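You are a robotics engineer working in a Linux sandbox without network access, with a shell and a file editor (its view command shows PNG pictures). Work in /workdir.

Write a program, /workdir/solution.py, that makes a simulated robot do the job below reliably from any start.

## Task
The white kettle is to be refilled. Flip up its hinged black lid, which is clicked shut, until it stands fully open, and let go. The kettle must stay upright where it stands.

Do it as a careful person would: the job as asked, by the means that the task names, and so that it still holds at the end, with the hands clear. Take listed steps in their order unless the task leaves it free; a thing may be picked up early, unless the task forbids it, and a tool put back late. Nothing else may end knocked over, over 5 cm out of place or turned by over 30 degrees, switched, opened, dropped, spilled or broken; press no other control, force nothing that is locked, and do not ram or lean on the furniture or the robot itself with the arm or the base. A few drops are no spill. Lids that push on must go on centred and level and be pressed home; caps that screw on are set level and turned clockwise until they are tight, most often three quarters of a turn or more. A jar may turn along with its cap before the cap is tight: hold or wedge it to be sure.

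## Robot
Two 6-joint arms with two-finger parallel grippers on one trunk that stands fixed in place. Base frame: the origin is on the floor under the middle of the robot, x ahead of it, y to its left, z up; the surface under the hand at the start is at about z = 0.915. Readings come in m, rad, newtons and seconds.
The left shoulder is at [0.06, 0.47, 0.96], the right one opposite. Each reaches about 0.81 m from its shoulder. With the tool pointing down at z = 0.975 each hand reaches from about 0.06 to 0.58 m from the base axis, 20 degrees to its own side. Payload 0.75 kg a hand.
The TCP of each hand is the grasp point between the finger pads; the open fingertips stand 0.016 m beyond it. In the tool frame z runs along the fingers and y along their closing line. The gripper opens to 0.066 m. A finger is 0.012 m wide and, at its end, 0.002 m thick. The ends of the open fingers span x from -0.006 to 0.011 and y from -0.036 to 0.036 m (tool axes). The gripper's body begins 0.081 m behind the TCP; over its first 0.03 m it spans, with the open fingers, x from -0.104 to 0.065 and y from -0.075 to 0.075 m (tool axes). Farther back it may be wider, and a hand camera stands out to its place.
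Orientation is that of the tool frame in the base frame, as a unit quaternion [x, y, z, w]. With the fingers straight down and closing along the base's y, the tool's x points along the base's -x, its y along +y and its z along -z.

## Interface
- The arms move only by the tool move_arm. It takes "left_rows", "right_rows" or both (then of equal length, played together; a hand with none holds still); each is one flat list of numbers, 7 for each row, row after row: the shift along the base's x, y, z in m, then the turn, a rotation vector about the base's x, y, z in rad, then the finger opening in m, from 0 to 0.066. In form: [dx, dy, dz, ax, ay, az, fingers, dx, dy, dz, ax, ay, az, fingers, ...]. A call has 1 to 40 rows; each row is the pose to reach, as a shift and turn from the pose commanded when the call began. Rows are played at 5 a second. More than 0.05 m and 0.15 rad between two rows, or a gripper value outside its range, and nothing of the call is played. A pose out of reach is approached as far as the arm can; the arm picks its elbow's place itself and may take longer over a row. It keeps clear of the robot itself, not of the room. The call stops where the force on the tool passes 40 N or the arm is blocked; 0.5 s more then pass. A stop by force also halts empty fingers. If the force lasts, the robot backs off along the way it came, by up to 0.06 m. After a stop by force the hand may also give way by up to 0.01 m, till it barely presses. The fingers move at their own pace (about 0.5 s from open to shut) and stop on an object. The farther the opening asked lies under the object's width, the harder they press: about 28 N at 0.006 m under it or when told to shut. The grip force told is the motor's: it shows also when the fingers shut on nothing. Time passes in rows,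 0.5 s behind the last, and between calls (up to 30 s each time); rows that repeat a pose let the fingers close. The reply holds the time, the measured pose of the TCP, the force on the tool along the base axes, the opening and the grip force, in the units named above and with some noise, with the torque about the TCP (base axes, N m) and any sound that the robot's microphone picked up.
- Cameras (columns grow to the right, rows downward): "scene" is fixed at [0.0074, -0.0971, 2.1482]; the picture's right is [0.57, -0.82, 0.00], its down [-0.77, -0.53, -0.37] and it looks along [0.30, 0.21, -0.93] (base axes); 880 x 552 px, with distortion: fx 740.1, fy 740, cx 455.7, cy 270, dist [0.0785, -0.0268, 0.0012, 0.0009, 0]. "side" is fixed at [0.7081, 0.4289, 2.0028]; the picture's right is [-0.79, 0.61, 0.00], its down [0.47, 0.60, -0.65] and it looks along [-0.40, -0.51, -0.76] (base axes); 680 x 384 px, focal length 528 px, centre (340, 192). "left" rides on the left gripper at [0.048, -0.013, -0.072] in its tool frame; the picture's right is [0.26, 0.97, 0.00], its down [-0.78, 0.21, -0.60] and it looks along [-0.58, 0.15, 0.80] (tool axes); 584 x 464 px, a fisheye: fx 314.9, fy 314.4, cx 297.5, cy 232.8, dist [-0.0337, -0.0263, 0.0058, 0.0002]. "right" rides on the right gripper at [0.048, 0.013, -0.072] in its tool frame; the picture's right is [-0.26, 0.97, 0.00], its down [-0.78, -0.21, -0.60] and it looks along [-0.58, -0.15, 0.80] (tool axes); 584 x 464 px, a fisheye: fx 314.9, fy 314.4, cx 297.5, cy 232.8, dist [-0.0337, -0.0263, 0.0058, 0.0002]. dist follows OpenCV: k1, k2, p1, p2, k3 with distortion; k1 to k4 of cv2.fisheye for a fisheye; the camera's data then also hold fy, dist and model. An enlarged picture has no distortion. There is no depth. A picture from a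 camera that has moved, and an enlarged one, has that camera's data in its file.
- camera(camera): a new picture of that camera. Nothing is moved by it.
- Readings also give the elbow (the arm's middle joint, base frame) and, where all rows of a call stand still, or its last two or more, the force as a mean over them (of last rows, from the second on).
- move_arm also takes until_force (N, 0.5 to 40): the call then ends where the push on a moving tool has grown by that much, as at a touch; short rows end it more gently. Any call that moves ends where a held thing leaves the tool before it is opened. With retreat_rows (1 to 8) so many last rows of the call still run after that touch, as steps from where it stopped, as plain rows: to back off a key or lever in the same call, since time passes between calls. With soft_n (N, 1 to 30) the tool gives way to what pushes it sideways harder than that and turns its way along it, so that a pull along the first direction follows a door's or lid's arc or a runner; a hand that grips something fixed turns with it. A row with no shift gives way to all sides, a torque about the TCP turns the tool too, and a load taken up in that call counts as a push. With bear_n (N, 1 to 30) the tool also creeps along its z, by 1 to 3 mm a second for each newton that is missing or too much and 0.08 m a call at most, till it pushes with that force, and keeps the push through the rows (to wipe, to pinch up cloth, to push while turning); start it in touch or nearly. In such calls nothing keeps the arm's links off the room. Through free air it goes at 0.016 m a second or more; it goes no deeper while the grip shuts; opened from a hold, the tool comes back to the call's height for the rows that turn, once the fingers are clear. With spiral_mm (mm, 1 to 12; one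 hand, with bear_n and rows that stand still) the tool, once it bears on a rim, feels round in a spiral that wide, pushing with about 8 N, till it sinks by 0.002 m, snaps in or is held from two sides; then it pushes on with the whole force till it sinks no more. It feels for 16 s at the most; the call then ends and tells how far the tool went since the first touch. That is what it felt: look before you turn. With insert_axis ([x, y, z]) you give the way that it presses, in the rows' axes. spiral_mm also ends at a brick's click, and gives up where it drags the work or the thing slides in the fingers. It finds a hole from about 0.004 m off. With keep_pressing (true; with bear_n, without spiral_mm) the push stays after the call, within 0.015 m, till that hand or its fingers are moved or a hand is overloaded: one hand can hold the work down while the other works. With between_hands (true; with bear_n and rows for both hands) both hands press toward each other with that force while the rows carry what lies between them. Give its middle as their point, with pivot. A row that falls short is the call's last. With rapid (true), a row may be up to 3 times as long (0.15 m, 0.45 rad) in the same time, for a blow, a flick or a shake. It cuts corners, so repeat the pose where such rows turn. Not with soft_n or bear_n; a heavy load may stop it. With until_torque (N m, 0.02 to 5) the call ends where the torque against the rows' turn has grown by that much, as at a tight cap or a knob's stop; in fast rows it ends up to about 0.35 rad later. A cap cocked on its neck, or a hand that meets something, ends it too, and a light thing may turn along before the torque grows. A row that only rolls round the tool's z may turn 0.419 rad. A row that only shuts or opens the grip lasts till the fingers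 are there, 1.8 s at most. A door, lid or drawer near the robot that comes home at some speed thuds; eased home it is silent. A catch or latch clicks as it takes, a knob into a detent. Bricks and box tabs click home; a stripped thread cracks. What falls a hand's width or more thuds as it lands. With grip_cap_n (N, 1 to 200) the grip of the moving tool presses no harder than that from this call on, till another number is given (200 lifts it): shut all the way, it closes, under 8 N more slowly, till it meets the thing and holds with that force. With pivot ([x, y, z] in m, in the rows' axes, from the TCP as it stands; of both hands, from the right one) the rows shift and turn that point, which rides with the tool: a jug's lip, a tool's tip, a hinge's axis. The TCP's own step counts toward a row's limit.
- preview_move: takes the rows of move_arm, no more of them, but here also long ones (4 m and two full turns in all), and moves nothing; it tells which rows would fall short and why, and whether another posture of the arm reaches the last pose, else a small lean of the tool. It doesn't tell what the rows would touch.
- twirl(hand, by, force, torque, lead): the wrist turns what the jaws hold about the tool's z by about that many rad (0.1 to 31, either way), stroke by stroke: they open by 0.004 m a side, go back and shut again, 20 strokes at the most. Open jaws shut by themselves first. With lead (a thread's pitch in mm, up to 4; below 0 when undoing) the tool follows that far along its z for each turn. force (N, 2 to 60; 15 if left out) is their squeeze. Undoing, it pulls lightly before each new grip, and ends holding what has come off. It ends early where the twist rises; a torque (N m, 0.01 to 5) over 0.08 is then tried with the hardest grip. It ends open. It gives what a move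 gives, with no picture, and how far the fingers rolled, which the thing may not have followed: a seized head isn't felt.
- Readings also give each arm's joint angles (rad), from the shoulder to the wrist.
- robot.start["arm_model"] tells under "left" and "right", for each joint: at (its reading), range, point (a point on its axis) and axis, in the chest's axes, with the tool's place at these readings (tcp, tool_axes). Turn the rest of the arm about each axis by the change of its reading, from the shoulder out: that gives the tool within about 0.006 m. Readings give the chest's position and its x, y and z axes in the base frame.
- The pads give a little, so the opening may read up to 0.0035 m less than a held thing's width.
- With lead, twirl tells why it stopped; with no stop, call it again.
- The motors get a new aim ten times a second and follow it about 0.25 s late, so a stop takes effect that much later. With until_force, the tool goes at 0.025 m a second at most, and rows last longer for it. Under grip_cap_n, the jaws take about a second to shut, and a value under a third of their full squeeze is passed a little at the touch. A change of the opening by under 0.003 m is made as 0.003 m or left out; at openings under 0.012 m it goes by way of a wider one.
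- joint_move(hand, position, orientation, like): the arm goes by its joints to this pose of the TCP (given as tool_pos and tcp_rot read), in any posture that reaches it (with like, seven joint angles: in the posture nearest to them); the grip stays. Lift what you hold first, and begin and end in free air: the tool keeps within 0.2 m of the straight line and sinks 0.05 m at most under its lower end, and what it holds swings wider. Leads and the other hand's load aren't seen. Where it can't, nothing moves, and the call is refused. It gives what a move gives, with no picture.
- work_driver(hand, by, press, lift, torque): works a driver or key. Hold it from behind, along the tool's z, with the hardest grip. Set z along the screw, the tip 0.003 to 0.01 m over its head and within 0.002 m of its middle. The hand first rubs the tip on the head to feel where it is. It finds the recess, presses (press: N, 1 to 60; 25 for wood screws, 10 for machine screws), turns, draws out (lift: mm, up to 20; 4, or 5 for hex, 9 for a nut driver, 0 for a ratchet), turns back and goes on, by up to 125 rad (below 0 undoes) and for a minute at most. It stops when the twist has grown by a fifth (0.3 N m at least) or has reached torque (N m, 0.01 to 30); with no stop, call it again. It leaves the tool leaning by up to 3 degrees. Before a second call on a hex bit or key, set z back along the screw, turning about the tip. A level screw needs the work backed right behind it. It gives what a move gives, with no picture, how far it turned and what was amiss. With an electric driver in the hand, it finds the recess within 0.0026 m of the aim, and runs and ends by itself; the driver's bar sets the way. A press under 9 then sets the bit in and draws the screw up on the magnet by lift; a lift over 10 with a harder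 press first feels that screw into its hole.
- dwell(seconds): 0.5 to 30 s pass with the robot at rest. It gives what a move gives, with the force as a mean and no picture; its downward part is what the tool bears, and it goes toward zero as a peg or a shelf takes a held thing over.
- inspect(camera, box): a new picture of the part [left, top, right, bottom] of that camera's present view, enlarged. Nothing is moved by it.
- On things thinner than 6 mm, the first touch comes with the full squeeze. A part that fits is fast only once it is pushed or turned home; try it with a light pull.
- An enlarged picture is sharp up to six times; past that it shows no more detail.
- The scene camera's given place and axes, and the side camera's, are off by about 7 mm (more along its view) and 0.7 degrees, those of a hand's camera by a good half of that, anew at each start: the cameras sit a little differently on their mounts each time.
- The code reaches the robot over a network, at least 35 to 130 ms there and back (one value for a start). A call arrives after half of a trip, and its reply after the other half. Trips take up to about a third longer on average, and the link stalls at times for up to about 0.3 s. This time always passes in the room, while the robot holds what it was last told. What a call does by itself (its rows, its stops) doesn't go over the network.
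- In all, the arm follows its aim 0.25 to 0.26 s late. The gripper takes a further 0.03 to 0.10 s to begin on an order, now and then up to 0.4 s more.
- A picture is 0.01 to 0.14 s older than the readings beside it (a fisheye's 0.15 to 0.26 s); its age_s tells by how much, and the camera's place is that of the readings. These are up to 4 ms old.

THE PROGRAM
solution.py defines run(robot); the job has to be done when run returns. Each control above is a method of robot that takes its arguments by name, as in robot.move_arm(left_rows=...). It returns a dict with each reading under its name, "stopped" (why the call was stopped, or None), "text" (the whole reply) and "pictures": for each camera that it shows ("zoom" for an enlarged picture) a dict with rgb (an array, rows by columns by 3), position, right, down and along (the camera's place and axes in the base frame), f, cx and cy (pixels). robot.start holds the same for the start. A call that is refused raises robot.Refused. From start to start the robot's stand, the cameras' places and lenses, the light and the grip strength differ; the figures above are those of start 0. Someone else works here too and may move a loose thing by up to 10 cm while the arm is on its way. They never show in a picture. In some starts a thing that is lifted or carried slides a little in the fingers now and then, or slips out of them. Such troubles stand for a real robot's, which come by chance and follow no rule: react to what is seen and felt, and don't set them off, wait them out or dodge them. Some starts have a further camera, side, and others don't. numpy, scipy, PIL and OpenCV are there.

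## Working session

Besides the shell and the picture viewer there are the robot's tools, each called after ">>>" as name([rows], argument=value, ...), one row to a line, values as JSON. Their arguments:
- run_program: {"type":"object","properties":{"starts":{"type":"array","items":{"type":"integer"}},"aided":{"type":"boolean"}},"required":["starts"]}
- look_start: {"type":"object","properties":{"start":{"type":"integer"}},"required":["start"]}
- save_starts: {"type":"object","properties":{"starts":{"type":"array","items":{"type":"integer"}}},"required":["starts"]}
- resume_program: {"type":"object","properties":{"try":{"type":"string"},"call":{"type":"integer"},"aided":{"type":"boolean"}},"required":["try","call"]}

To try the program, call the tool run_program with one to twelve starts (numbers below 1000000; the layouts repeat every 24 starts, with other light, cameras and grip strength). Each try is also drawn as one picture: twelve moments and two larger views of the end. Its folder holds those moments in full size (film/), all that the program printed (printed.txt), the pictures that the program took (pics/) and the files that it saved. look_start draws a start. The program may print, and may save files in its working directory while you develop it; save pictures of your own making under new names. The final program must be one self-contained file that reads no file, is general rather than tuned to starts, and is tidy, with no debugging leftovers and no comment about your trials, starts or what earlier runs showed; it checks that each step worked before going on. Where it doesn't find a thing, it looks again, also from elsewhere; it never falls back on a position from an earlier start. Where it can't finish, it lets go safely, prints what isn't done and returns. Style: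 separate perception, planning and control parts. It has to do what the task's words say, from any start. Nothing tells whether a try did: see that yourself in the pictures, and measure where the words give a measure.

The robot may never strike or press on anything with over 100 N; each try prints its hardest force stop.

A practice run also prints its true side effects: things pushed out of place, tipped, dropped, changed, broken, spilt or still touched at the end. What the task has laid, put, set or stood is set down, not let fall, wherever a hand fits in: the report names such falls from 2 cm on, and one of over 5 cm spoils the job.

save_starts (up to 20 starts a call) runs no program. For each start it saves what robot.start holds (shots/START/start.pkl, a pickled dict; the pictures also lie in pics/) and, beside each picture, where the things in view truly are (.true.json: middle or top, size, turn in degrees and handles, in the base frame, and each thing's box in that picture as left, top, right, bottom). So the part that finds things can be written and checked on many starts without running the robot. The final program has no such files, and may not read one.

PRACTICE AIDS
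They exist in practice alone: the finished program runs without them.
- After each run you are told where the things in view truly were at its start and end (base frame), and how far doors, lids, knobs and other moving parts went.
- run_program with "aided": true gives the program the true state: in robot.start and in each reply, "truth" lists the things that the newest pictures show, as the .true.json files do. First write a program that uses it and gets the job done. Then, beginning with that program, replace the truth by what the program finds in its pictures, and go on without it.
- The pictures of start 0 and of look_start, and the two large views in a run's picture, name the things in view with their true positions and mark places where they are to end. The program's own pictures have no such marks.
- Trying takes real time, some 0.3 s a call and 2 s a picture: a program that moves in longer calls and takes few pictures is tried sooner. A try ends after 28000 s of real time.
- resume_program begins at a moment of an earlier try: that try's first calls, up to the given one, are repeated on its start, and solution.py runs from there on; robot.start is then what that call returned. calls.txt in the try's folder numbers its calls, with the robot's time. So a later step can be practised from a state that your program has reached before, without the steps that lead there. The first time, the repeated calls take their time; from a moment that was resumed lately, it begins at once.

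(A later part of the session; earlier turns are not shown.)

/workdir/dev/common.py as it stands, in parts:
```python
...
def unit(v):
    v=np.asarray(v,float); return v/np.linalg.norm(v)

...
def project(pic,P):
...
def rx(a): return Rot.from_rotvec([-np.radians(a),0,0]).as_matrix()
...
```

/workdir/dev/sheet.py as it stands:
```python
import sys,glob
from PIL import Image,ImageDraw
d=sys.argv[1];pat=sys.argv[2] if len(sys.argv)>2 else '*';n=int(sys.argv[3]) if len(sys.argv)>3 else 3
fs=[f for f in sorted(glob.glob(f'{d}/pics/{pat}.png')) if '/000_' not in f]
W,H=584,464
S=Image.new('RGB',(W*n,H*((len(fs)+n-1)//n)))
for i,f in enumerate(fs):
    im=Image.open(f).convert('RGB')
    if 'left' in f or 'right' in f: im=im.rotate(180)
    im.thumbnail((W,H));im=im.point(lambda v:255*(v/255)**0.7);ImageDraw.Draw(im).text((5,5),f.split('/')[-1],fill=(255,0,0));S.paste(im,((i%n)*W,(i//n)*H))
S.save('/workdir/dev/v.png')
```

View /workdir/dev/v.png

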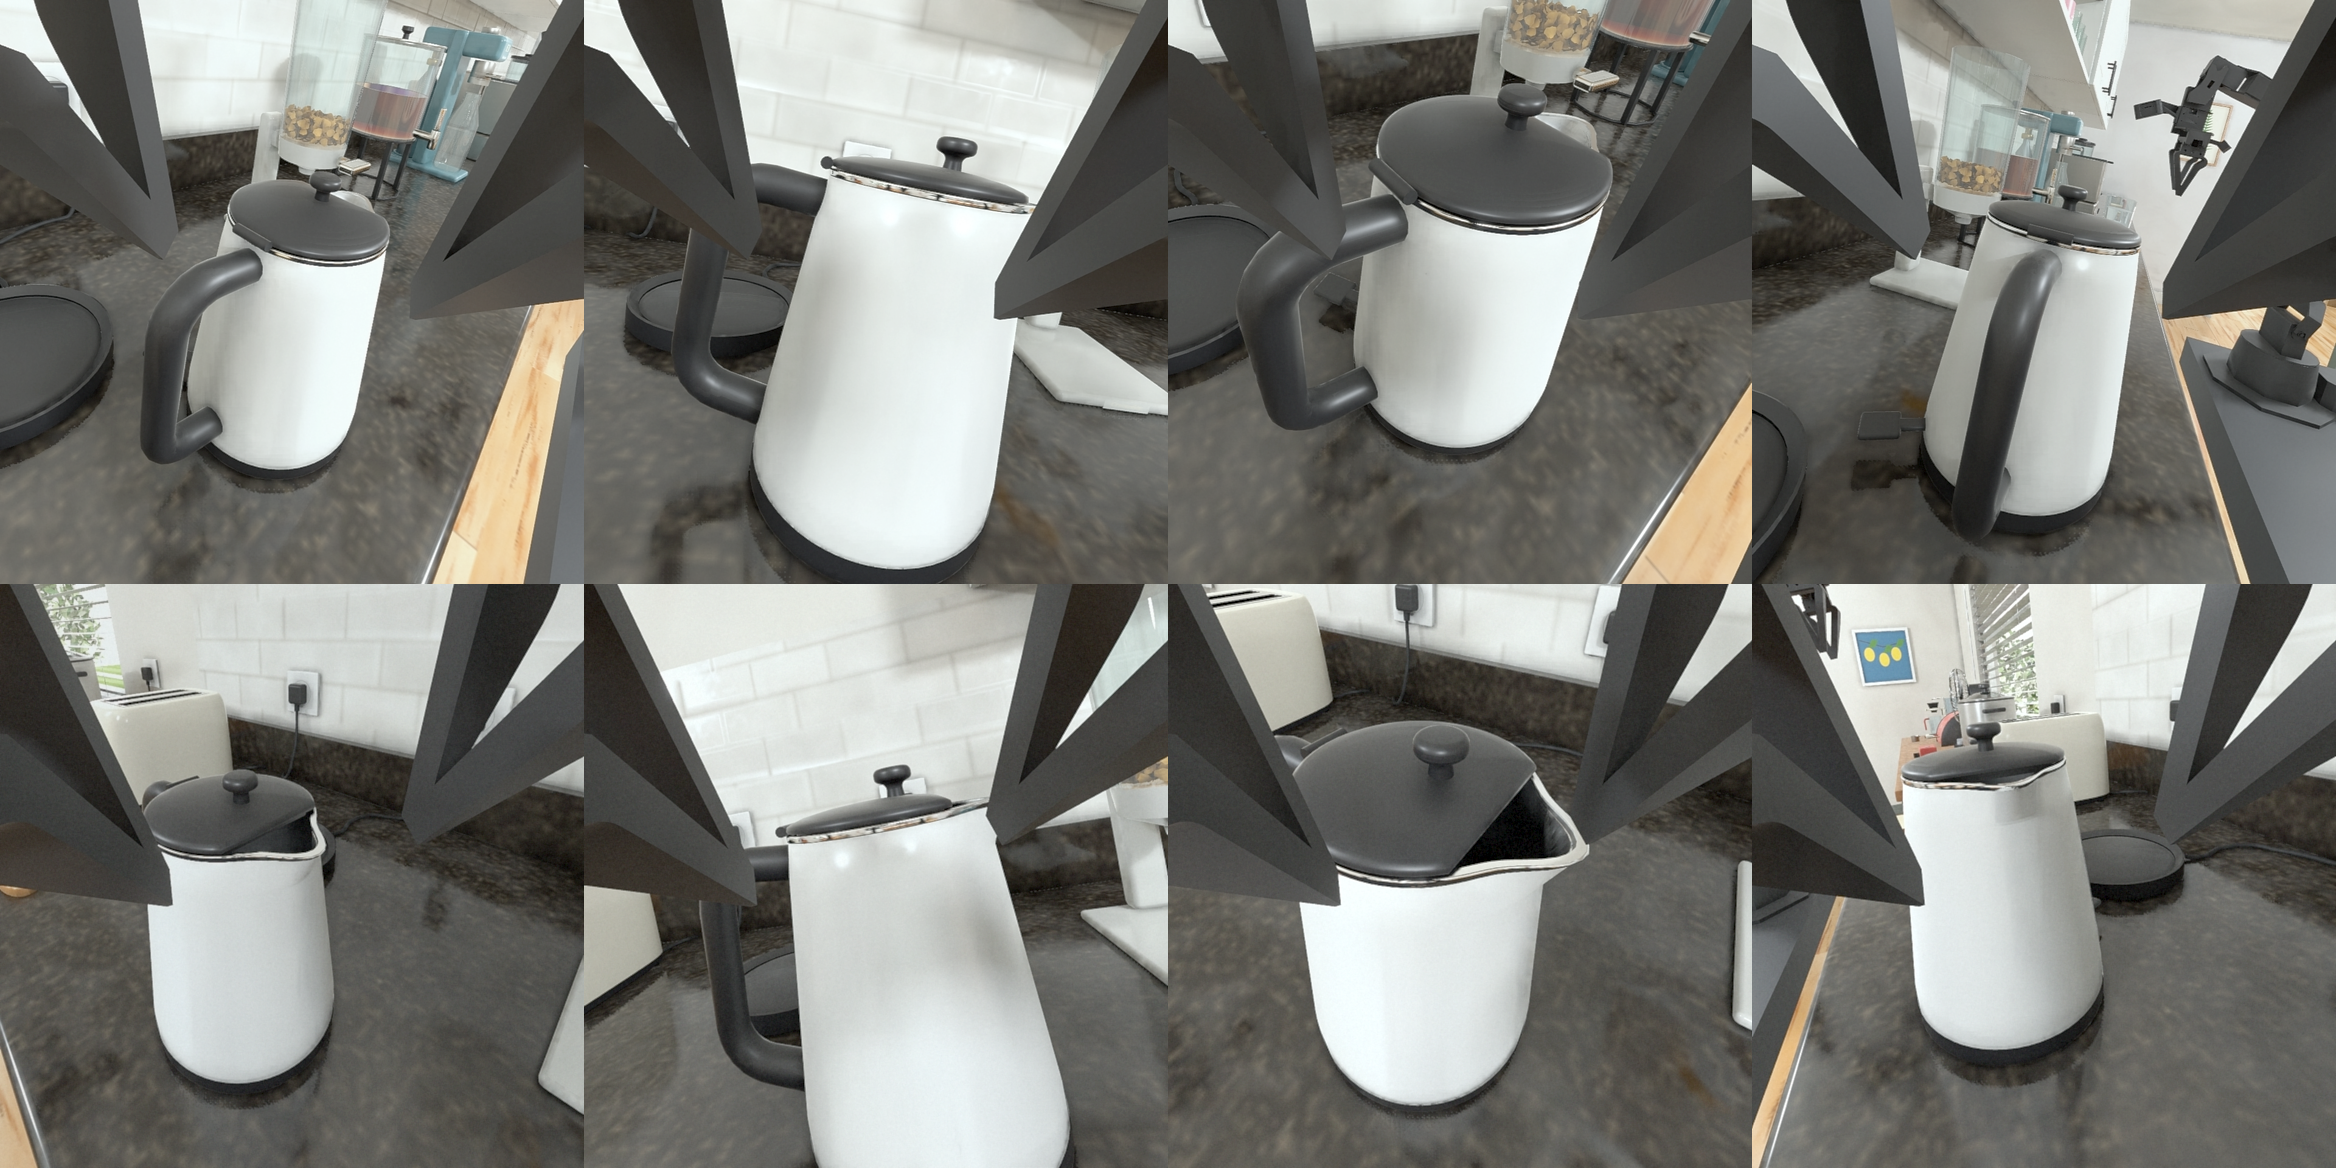

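View /workdir/dev/sheet_crop.png

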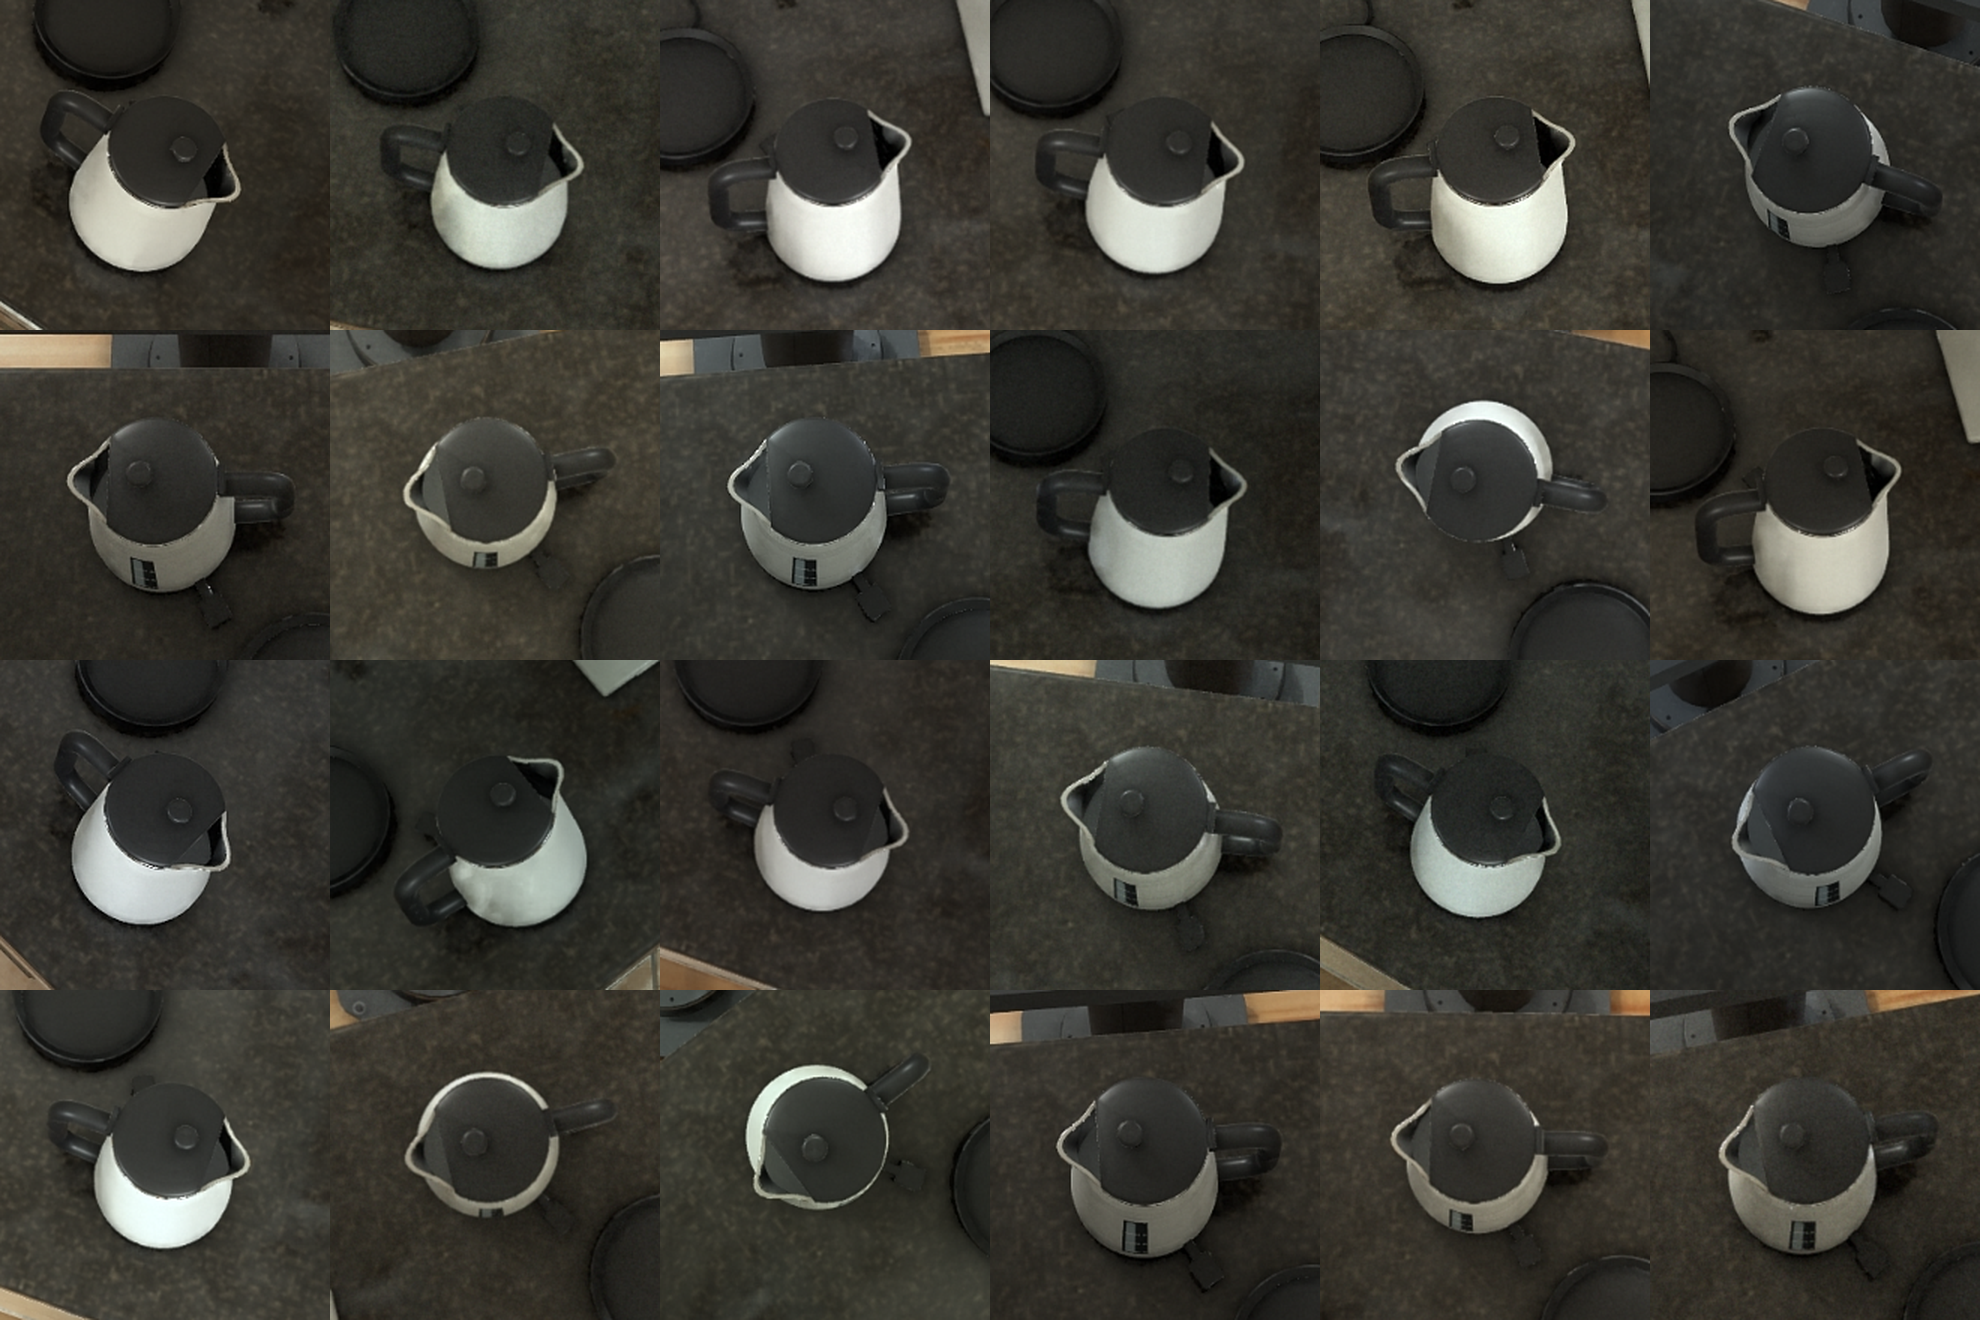

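```bash
cd /workdir; python3 dev/sheet.py runs/007_start2 '*left' 4
```

```text
(no output)
```

View /workdir/dev/v.png

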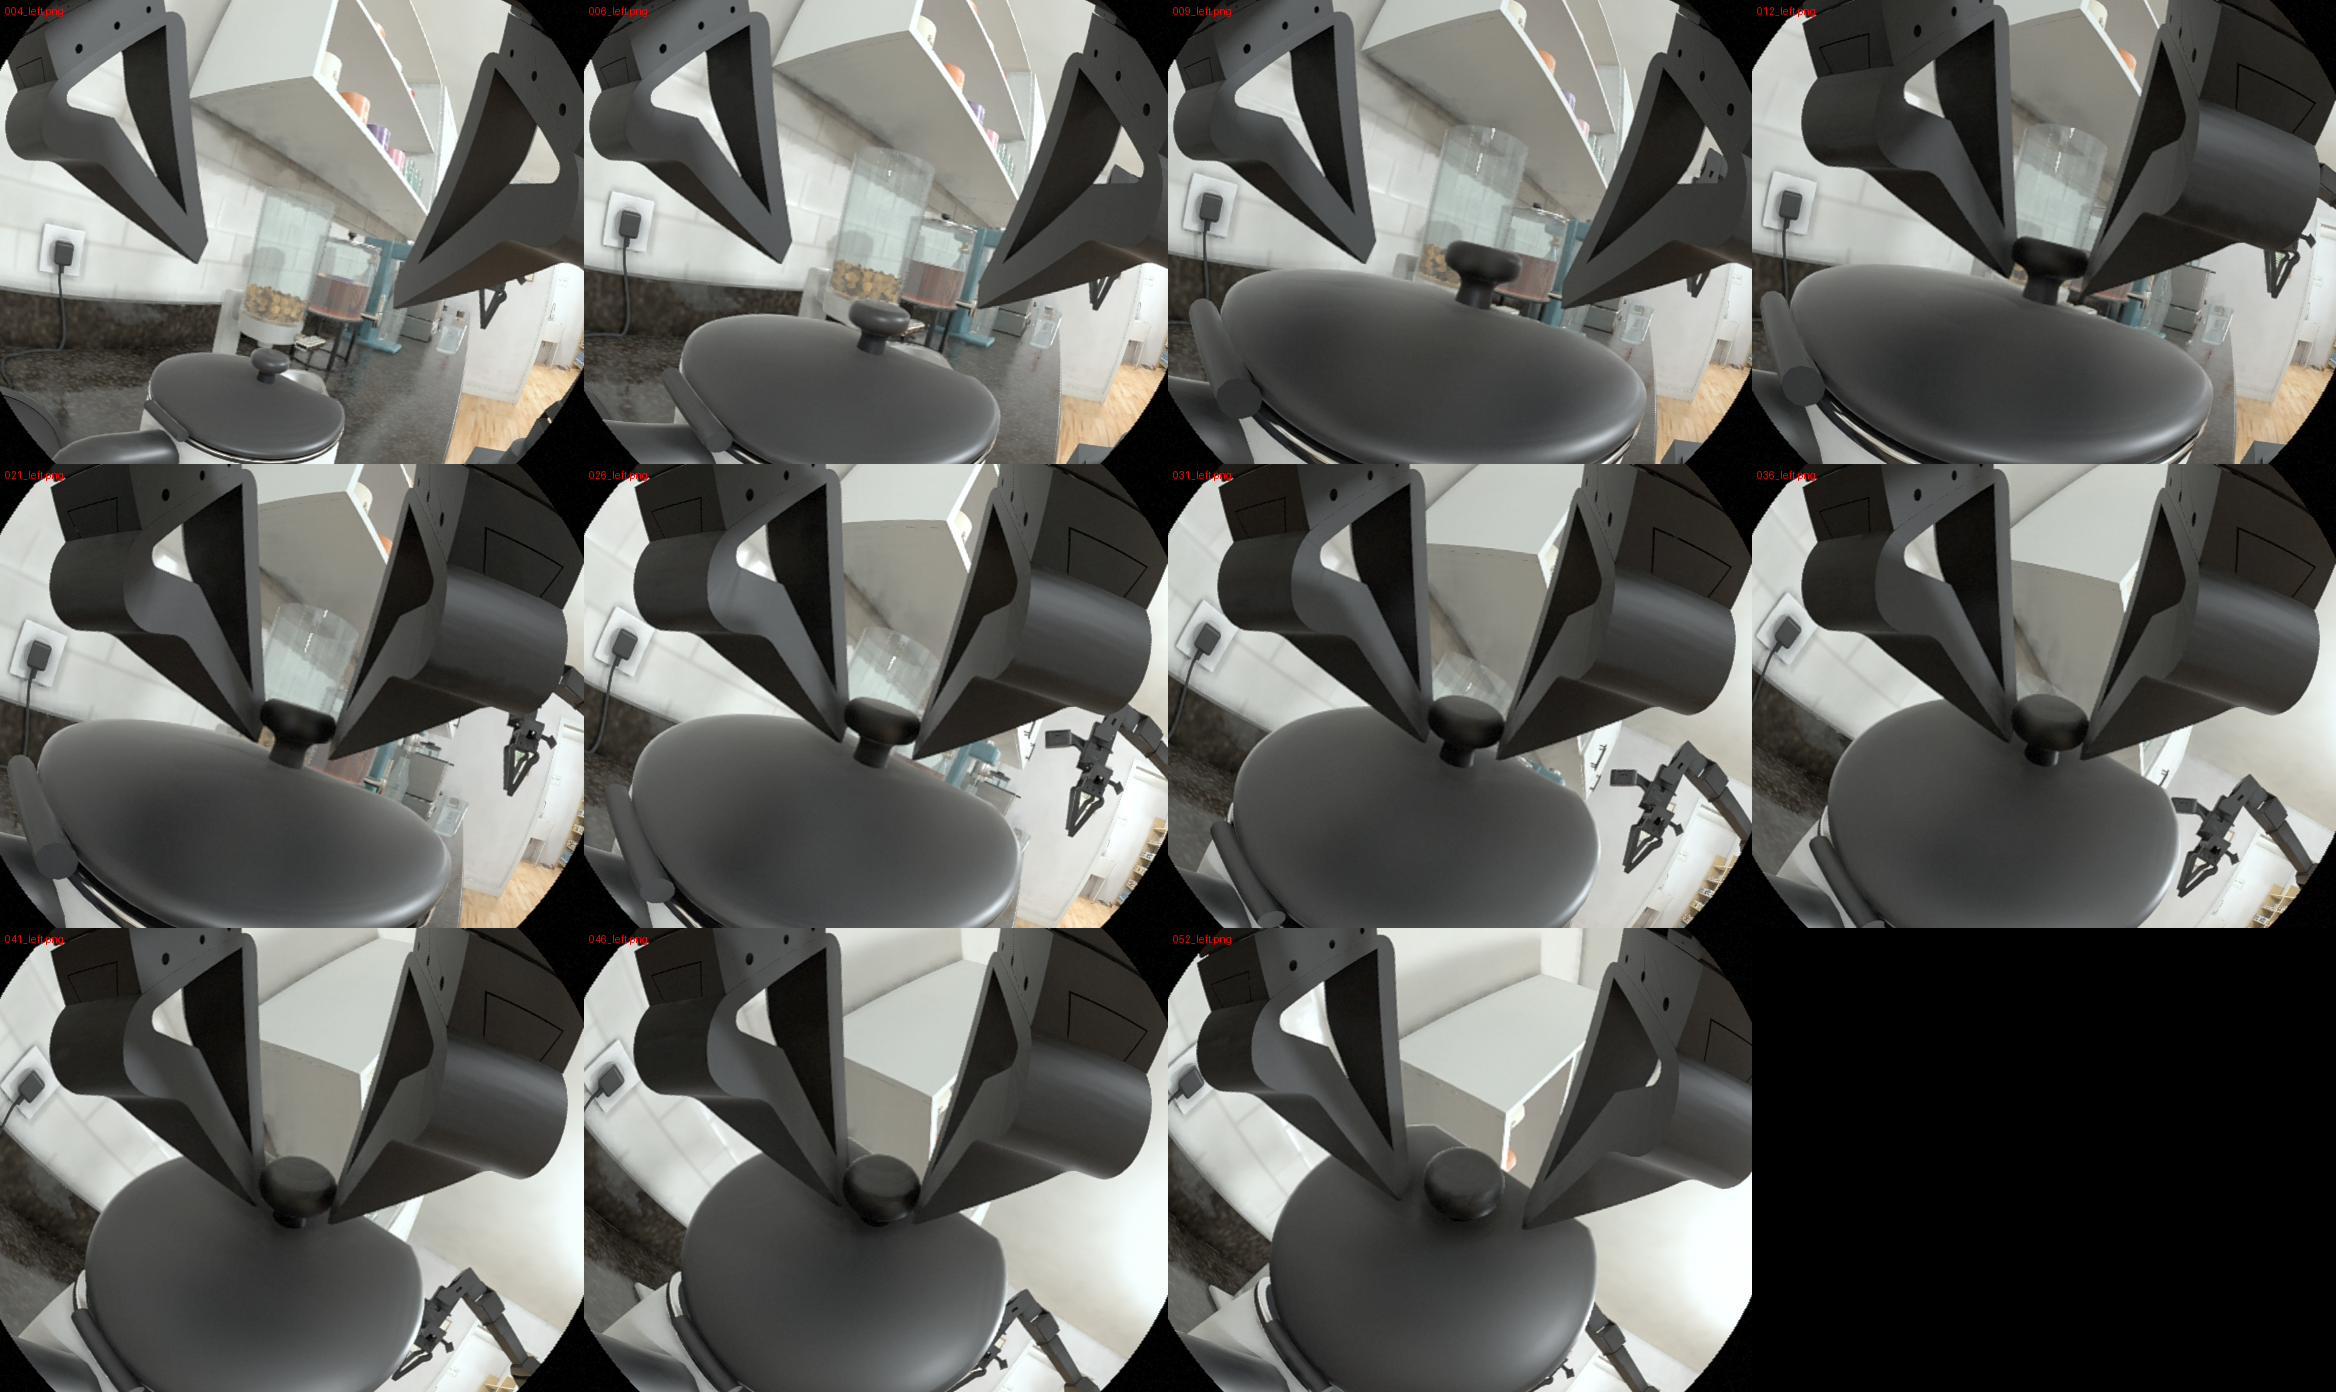

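```bash
mkdir -p /workdir/dev/p && cd /workdir && cat > dev/p/m1.py <<'EOF'
import numpy as np, cv2, pickle
from scipy.spatial.transform import Rotation as Rot
from scipy.interpolate import PchipInterpolator
import sys; sys.path.insert(0,'/workdir/dev')
from common import project, unit, rx

PAR=dict(foot_r=78,foot_h=16,r0=75,r1=76.5,r2=75,r3=69,r4=62.5,r5=59.5,white_top=190.5,ring_r=60.5,ring_top=196,
  spout=18,spout_w=30,spout_h=30,spout_up=0,
  lid_r=60,lid_z=198,lid_h=11,lid_p=1.0,lid_front=-37,lid_low=196.5,lid_y=0,
  knob_r=11.5,knob_z=222,knob_h=4.7,knob_y=-13,knob_p=0.7,stem_r=5,stem_flare=1.5,
  bar_r=3.5,bar_l=20,bar_y=62,bar_z=199,
  h_r=11.5,h_y0=125,h_y1=128,h_z0=173,h_z0b=170,h_z1=40,h_z1b=42,h_c0=25,h_c1=25)
def revolve(profile,n):
    r,z=np.array(profile,float).T;a=np.linspace(0,2*np.pi,n+1)
    return np.stack([np.outer(r,np.sin(a)),-np.outer(r,np.cos(a)),np.outer(z,np.ones(n+1))],-1)
def tube(path,r,n=14):
    path=np.array(path,float);t=np.gradient(path,axis=0);t/=np.linalg.norm(t,axis=1)[:,None]
    a=np.linspace(0,2*np.pi,n+1);nrm=np.stack([0*t[:,0],-t[:,1],t[:,0]],1)
    c=np.c_[np.zeros(len(path)),path]
    return c[:,None]+r*(np.cos(a)[None,:,None]*np.array([1,0,0])+np.sin(a)[None,:,None]*nrm[:,None])
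def quads(g): return np.stack([g[:-1,:-1],g[:-1,1:],g[1:,1:],g[1:,:-1]],2).reshape(-1,4,3)
NAMES=['bg','foot','body','ring','mouth','handle','lid','knob','barrel']
def build(p):
    parts=[]
    parts.append(revolve([(p['foot_r'],0),(p['foot_r'],p['foot_h']/2),(p['foot_r'],p['foot_h']),(p['r0']-1,p['foot_h'])],48))
    zs=[p['foot_h'],28,50,110,170,p['white_top']];f=PchipInterpolator(zs,[p['r%d'%i] for i in range(6)])
    z=np.r_[p['foot_h'],22,np.linspace(28,170,15),176,182,186,p['white_top']]
    def spout(g):
        a=np.degrees(np.arctan2(g[...,0],-g[...,1]));w=np.exp(-(a/p['spout_w']*1.5)**2)*np.clip(1-(196-g[...,2])/p['spout_h'],0,2)**1.5
        r=np.hypot(g[...,0],g[...,1])+1e-9;k=1+p['spout']*w/60
        return np.stack([g[...,0]*k,g[...,1]*k,g[...,2]+w*p['spout_up']],-1)
    parts.append(spout(revolve(np.c_[f(z),z],60)))
    parts.append(spout(revolve([(p['r5'],p['white_top']),(p['ring_r'],p['white_top']+1),(p['ring_r'],p['ring_top']-1),(p['ring_r']-1.5,p['ring_top']),(p['ring_r']-4,p['ring_top']-.5)],60)))
    m=spout(revolve([(p['ring_r']-4,195.5),(48,195),(36,195),(20,195),(0,195)],60));m[1:,:,2]-=np.array([4,8,10,10])[:,None];parts.append(m)
    A,B,C,D=[np.array(v,float) for v in([60,p['h_z0']],[p['h_y0'],p['h_z0b']],[p['h_y1'],p['h_z1b']],[73,p['h_z1']])]
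    def corner(P0,P1,P2,c):
        a,b=P1+unit(P0-P1)*c,P1+unit(P2-P1)*c;t=np.linspace(0,1,8)[:,None];return (1-t)**2*a+2*t*(1-t)*P1+t*t*b
    c0,c1=corner(A,B,C,p['h_c0']),corner(B,C,D,p['h_c1'])
    path=np.vstack([np.linspace(A,c0[0],6)[:-1],c0,np.linspace(c0[-1],c1[0],7)[1:-1],c1,np.linspace(c1[-1],D,5)[1:]])
    parts.append(tube(path,p['h_r']))
    t=np.linspace(0,np.pi/2,10)
    lid=revolve([(0,p['lid_low']),(20,p['lid_low']),(40,p['lid_low']),(p['lid_r']-1,p['lid_low'])]+[(p['lid_r']*np.cos(a),p['lid_z']+p['lid_h']*np.sin(a)**p['lid_p']) for a in t],60)
    lid[...,1]+=p['lid_y']
    cut=lid[...,1]<p['lid_front'];lid[...,1]=np.maximum(lid[...,1],p['lid_front'])
    parts.append(lid)
    t=np.linspace(-np.pi/2+.5,np.pi/2,10);s=lambda v:np.sign(v)*np.abs(v)**p['knob_p']
    kb=revolve([(p['stem_r']+p['stem_flare'],p['lid_z']+p['lid_h']-.5),(p['stem_r'],p['lid_z']+p['lid_h']+3),(p['stem_r'],p['knob_z']-p['knob_h'])]+[(p['knob_r']*s(np.cos(a)),p['knob_z']+p['knob_h']*s(np.sin(a))) for a in t],24)+[0,p['knob_y'],0]
    parts.append(kb)
    b=revolve([(0,-p['bar_l'])]+[(p['bar_r'],v) for v in np.linspace(-p['bar_l'],p['bar_l'],9)]+[(0,p['bar_l'])],12)[...,[2,0,1]]+[0,p['bar_y'],p['bar_z']]
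    parts.append(b)
    Q=[quads(g) for g in parts]
    return np.vstack(Q)*1e-3,np.concatenate([np.full(len(q),i+1) for i,q in enumerate(Q)])
HINGE=np.array([0,.062,.199])
def place(Q,lab,pose):
    R,t,a=pose;Q=Q.copy();m=lab>=6;Q[m]=(Q[m]-HINGE)@rx(a).T+HINGE
    return Q@R.T+t
def render(pic,W,lab):
    h,w=pic['rgb'].shape[:2];c=W.mean(1)-pic['position'];n=np.cross(W[:,2]-W[:,0],W[:,3]-W[:,1])
    dep=np.linalg.norm(c,axis=1);vis=np.nonzero(((n*c).sum(1)<0)&(c@pic['along']>0.3*dep))[0];vis=vis[np.argsort(-dep[vis])]
    uv=np.round(project(pic,W[vis].reshape(-1,3)).reshape(-1,4,2)*16).astype(np.int32)
    ids=np.full((h,w),-1,np.int32)
    for i,q in zip(vis,uv): cv2.fillConvexPoly(ids,q,int(i),8,4)
    return ids
def overlay(pic,W,lab,scale=1):
    ids=render(pic,W,lab);L=np.where(ids>=0,lab[ids],0)
    im=(255*(pic['rgb']/255.)**0.6).astype(np.uint8);im=cv2.resize(im,None,fx=scale,fy=scale,interpolation=cv2.INTER_CUBIC)
    for k in range(1,9):
        for c in cv2.findContours((L==k).astype(np.uint8),cv2.RETR_LIST,cv2.CHAIN_APPROX_NONE)[0]:
            for x,y in c[::3,0]: cv2.circle(im,(int((x+.5)*scale),int((y+.5)*scale)),1 if scale>1 else 0,[(255,0,0),(0,255,0),(0,128,255),(255,0,255)][k%4],-1)
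    return im
EOF
cat > dev/p/t1.py <<'EOF'
from m1 import *
import time
L=pickle.load(open('/workdir/runs/014_start2/pics.pkl','rb'))
Q,lab=build(PAR);print(len(Q))
pose=(np.eye(3),np.array([.44,-.02,.915]),0)
ims=[]
for i in [6,8,10,12,18,20,22,24]:
    pic=L[i]['pictures']['zoom'];t=time.time();W=place(Q,lab,pose);ids=render(pic,W,lab);print(time.time()-t)
    ims.append(overlay(pic,W,lab)[::-1,::-1])
cv2.imwrite('/workdir/dev/v.png',np.vstack([np.hstack(ims[:4]),np.hstack(ims[4:])])[...,::-1])
EOF
cd dev/p && python3 t1.py
```

```text
3418
0.006035327911376953
0.003770112991333008
0.003918170928955078
0.003729581832885742
0.0037925243377685547
0.003295421600341797
0.003728151321411133
0.003606081008911133
```

View /workdir/dev/v.png

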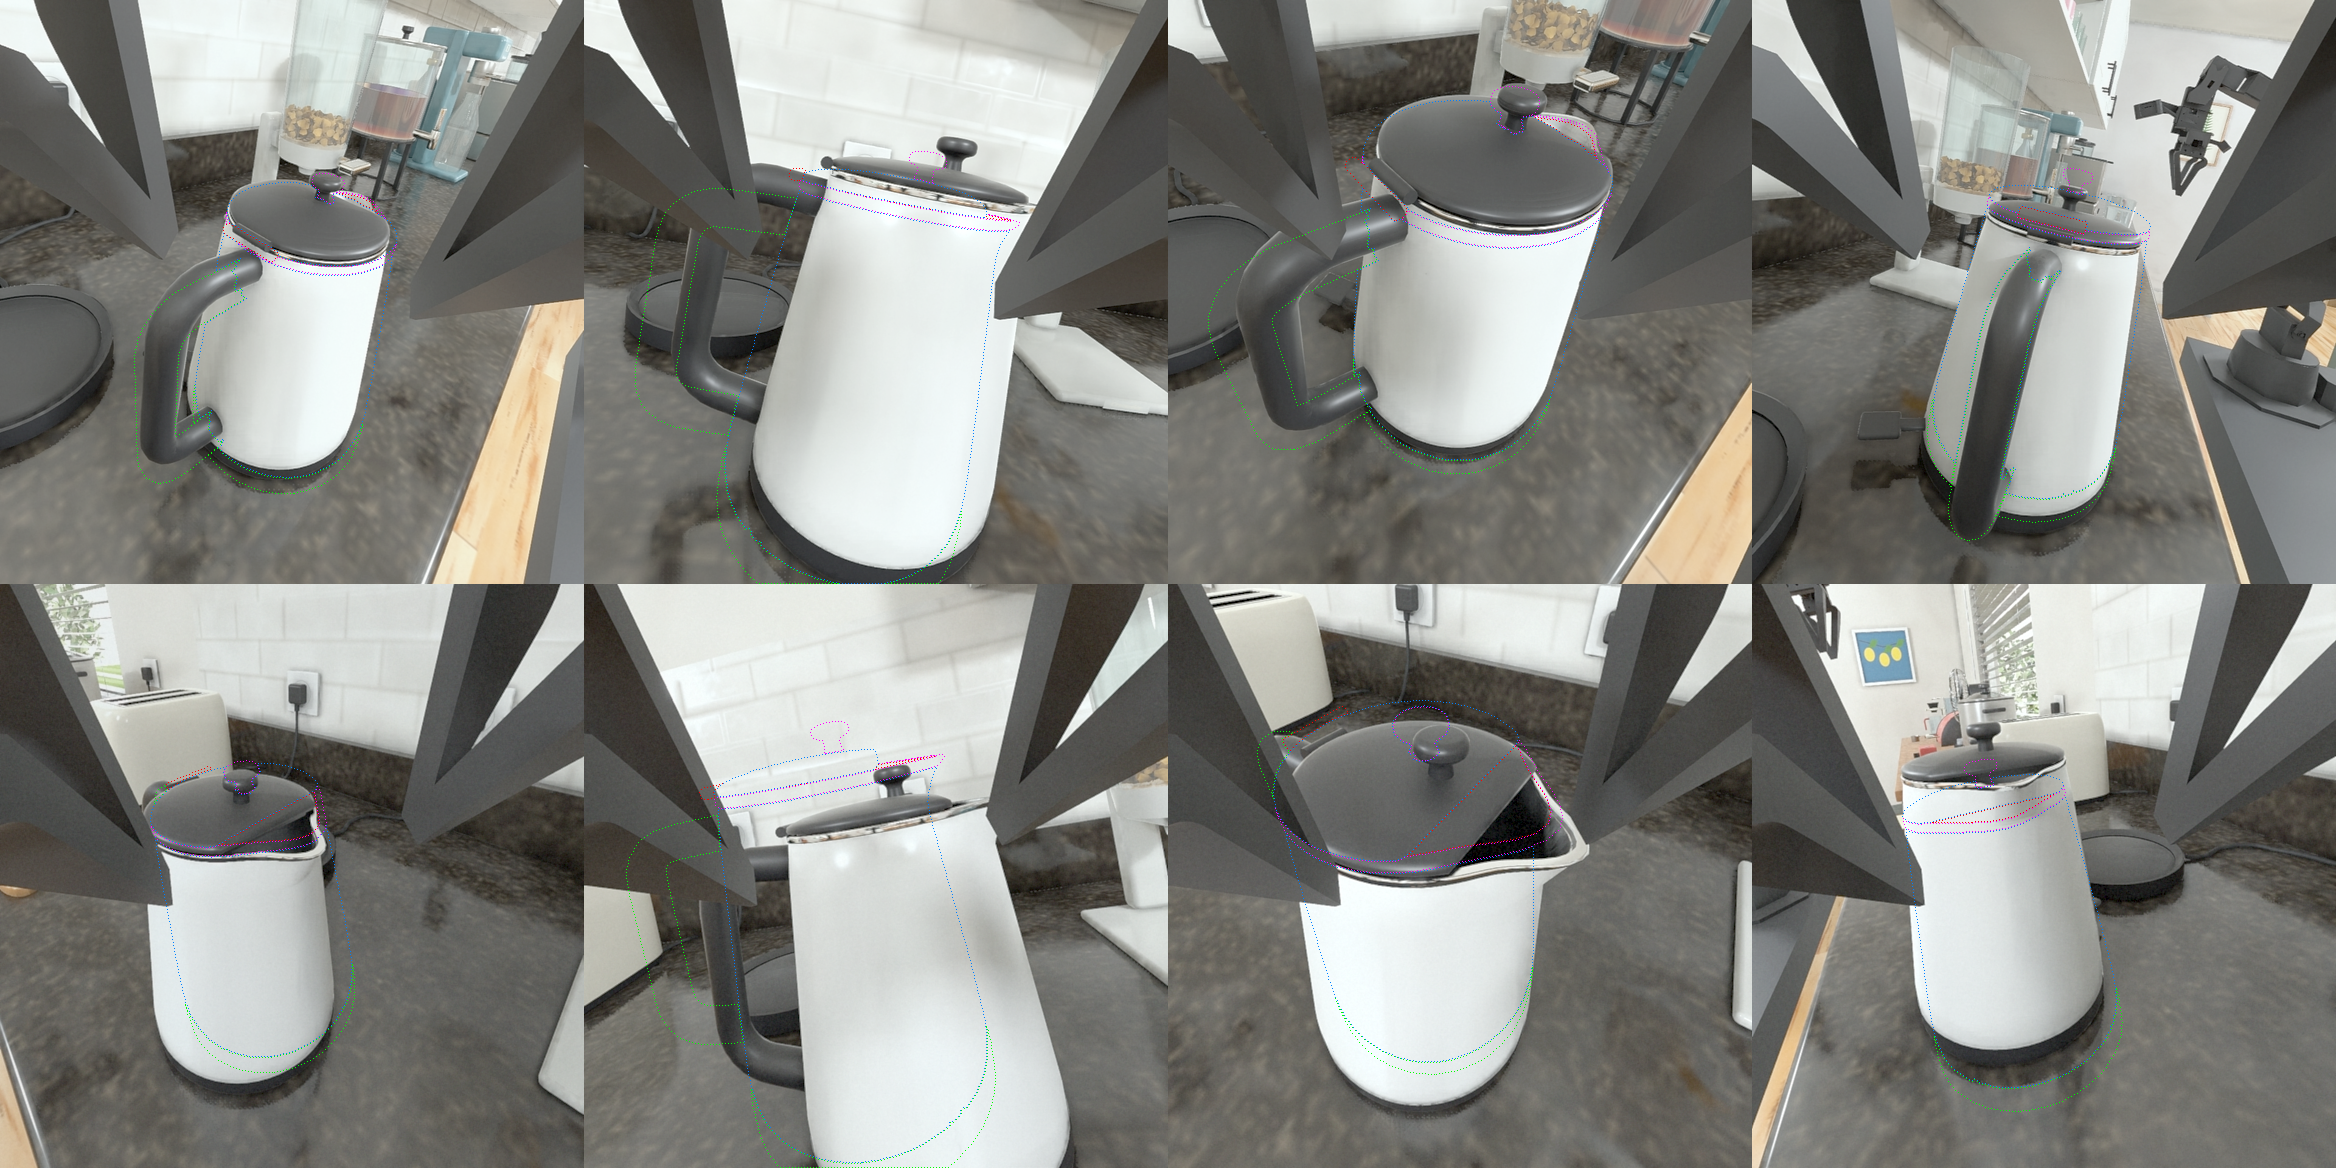

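```bash
cd /workdir; python3 -c "
import pickle,numpy as np,cv2
L=pickle.load(open('runs/014_start2/pics.pkl','rb'))
rows=[]
for idx in ([1,3],[13,15]):
    ims=[]
    for i in idx:
        p=list(L[i]['pictures'].values())[0]
        im=(255*(p['rgb']/255.)**0.5).astype(np.uint8)
        im=cv2.resize(im,None,fx=2,fy=2,interpolation=cv2.INTER_CUBIC)[200:]
        for x in range(0,584,50): cv2.putText(im,str(x),(2*x,12),0,.4,(255,0,0));cv2.line(im,(2*x,14),(2*x,24),(255,0,0))
        for y in range(150,464,50): cv2.putText(im,str(y),(12,2*y-200),0,.4,(255,0,0));cv2.line(im,(0,2*y-200),(10,2*y-200),(255,0,0))
        ims.append(im)
    rows.append(np.hstack(ims))
cv2.imwrite('dev/v.png',np.vstack(rows)[...,::-1])
"
```

```text
(no output)
```

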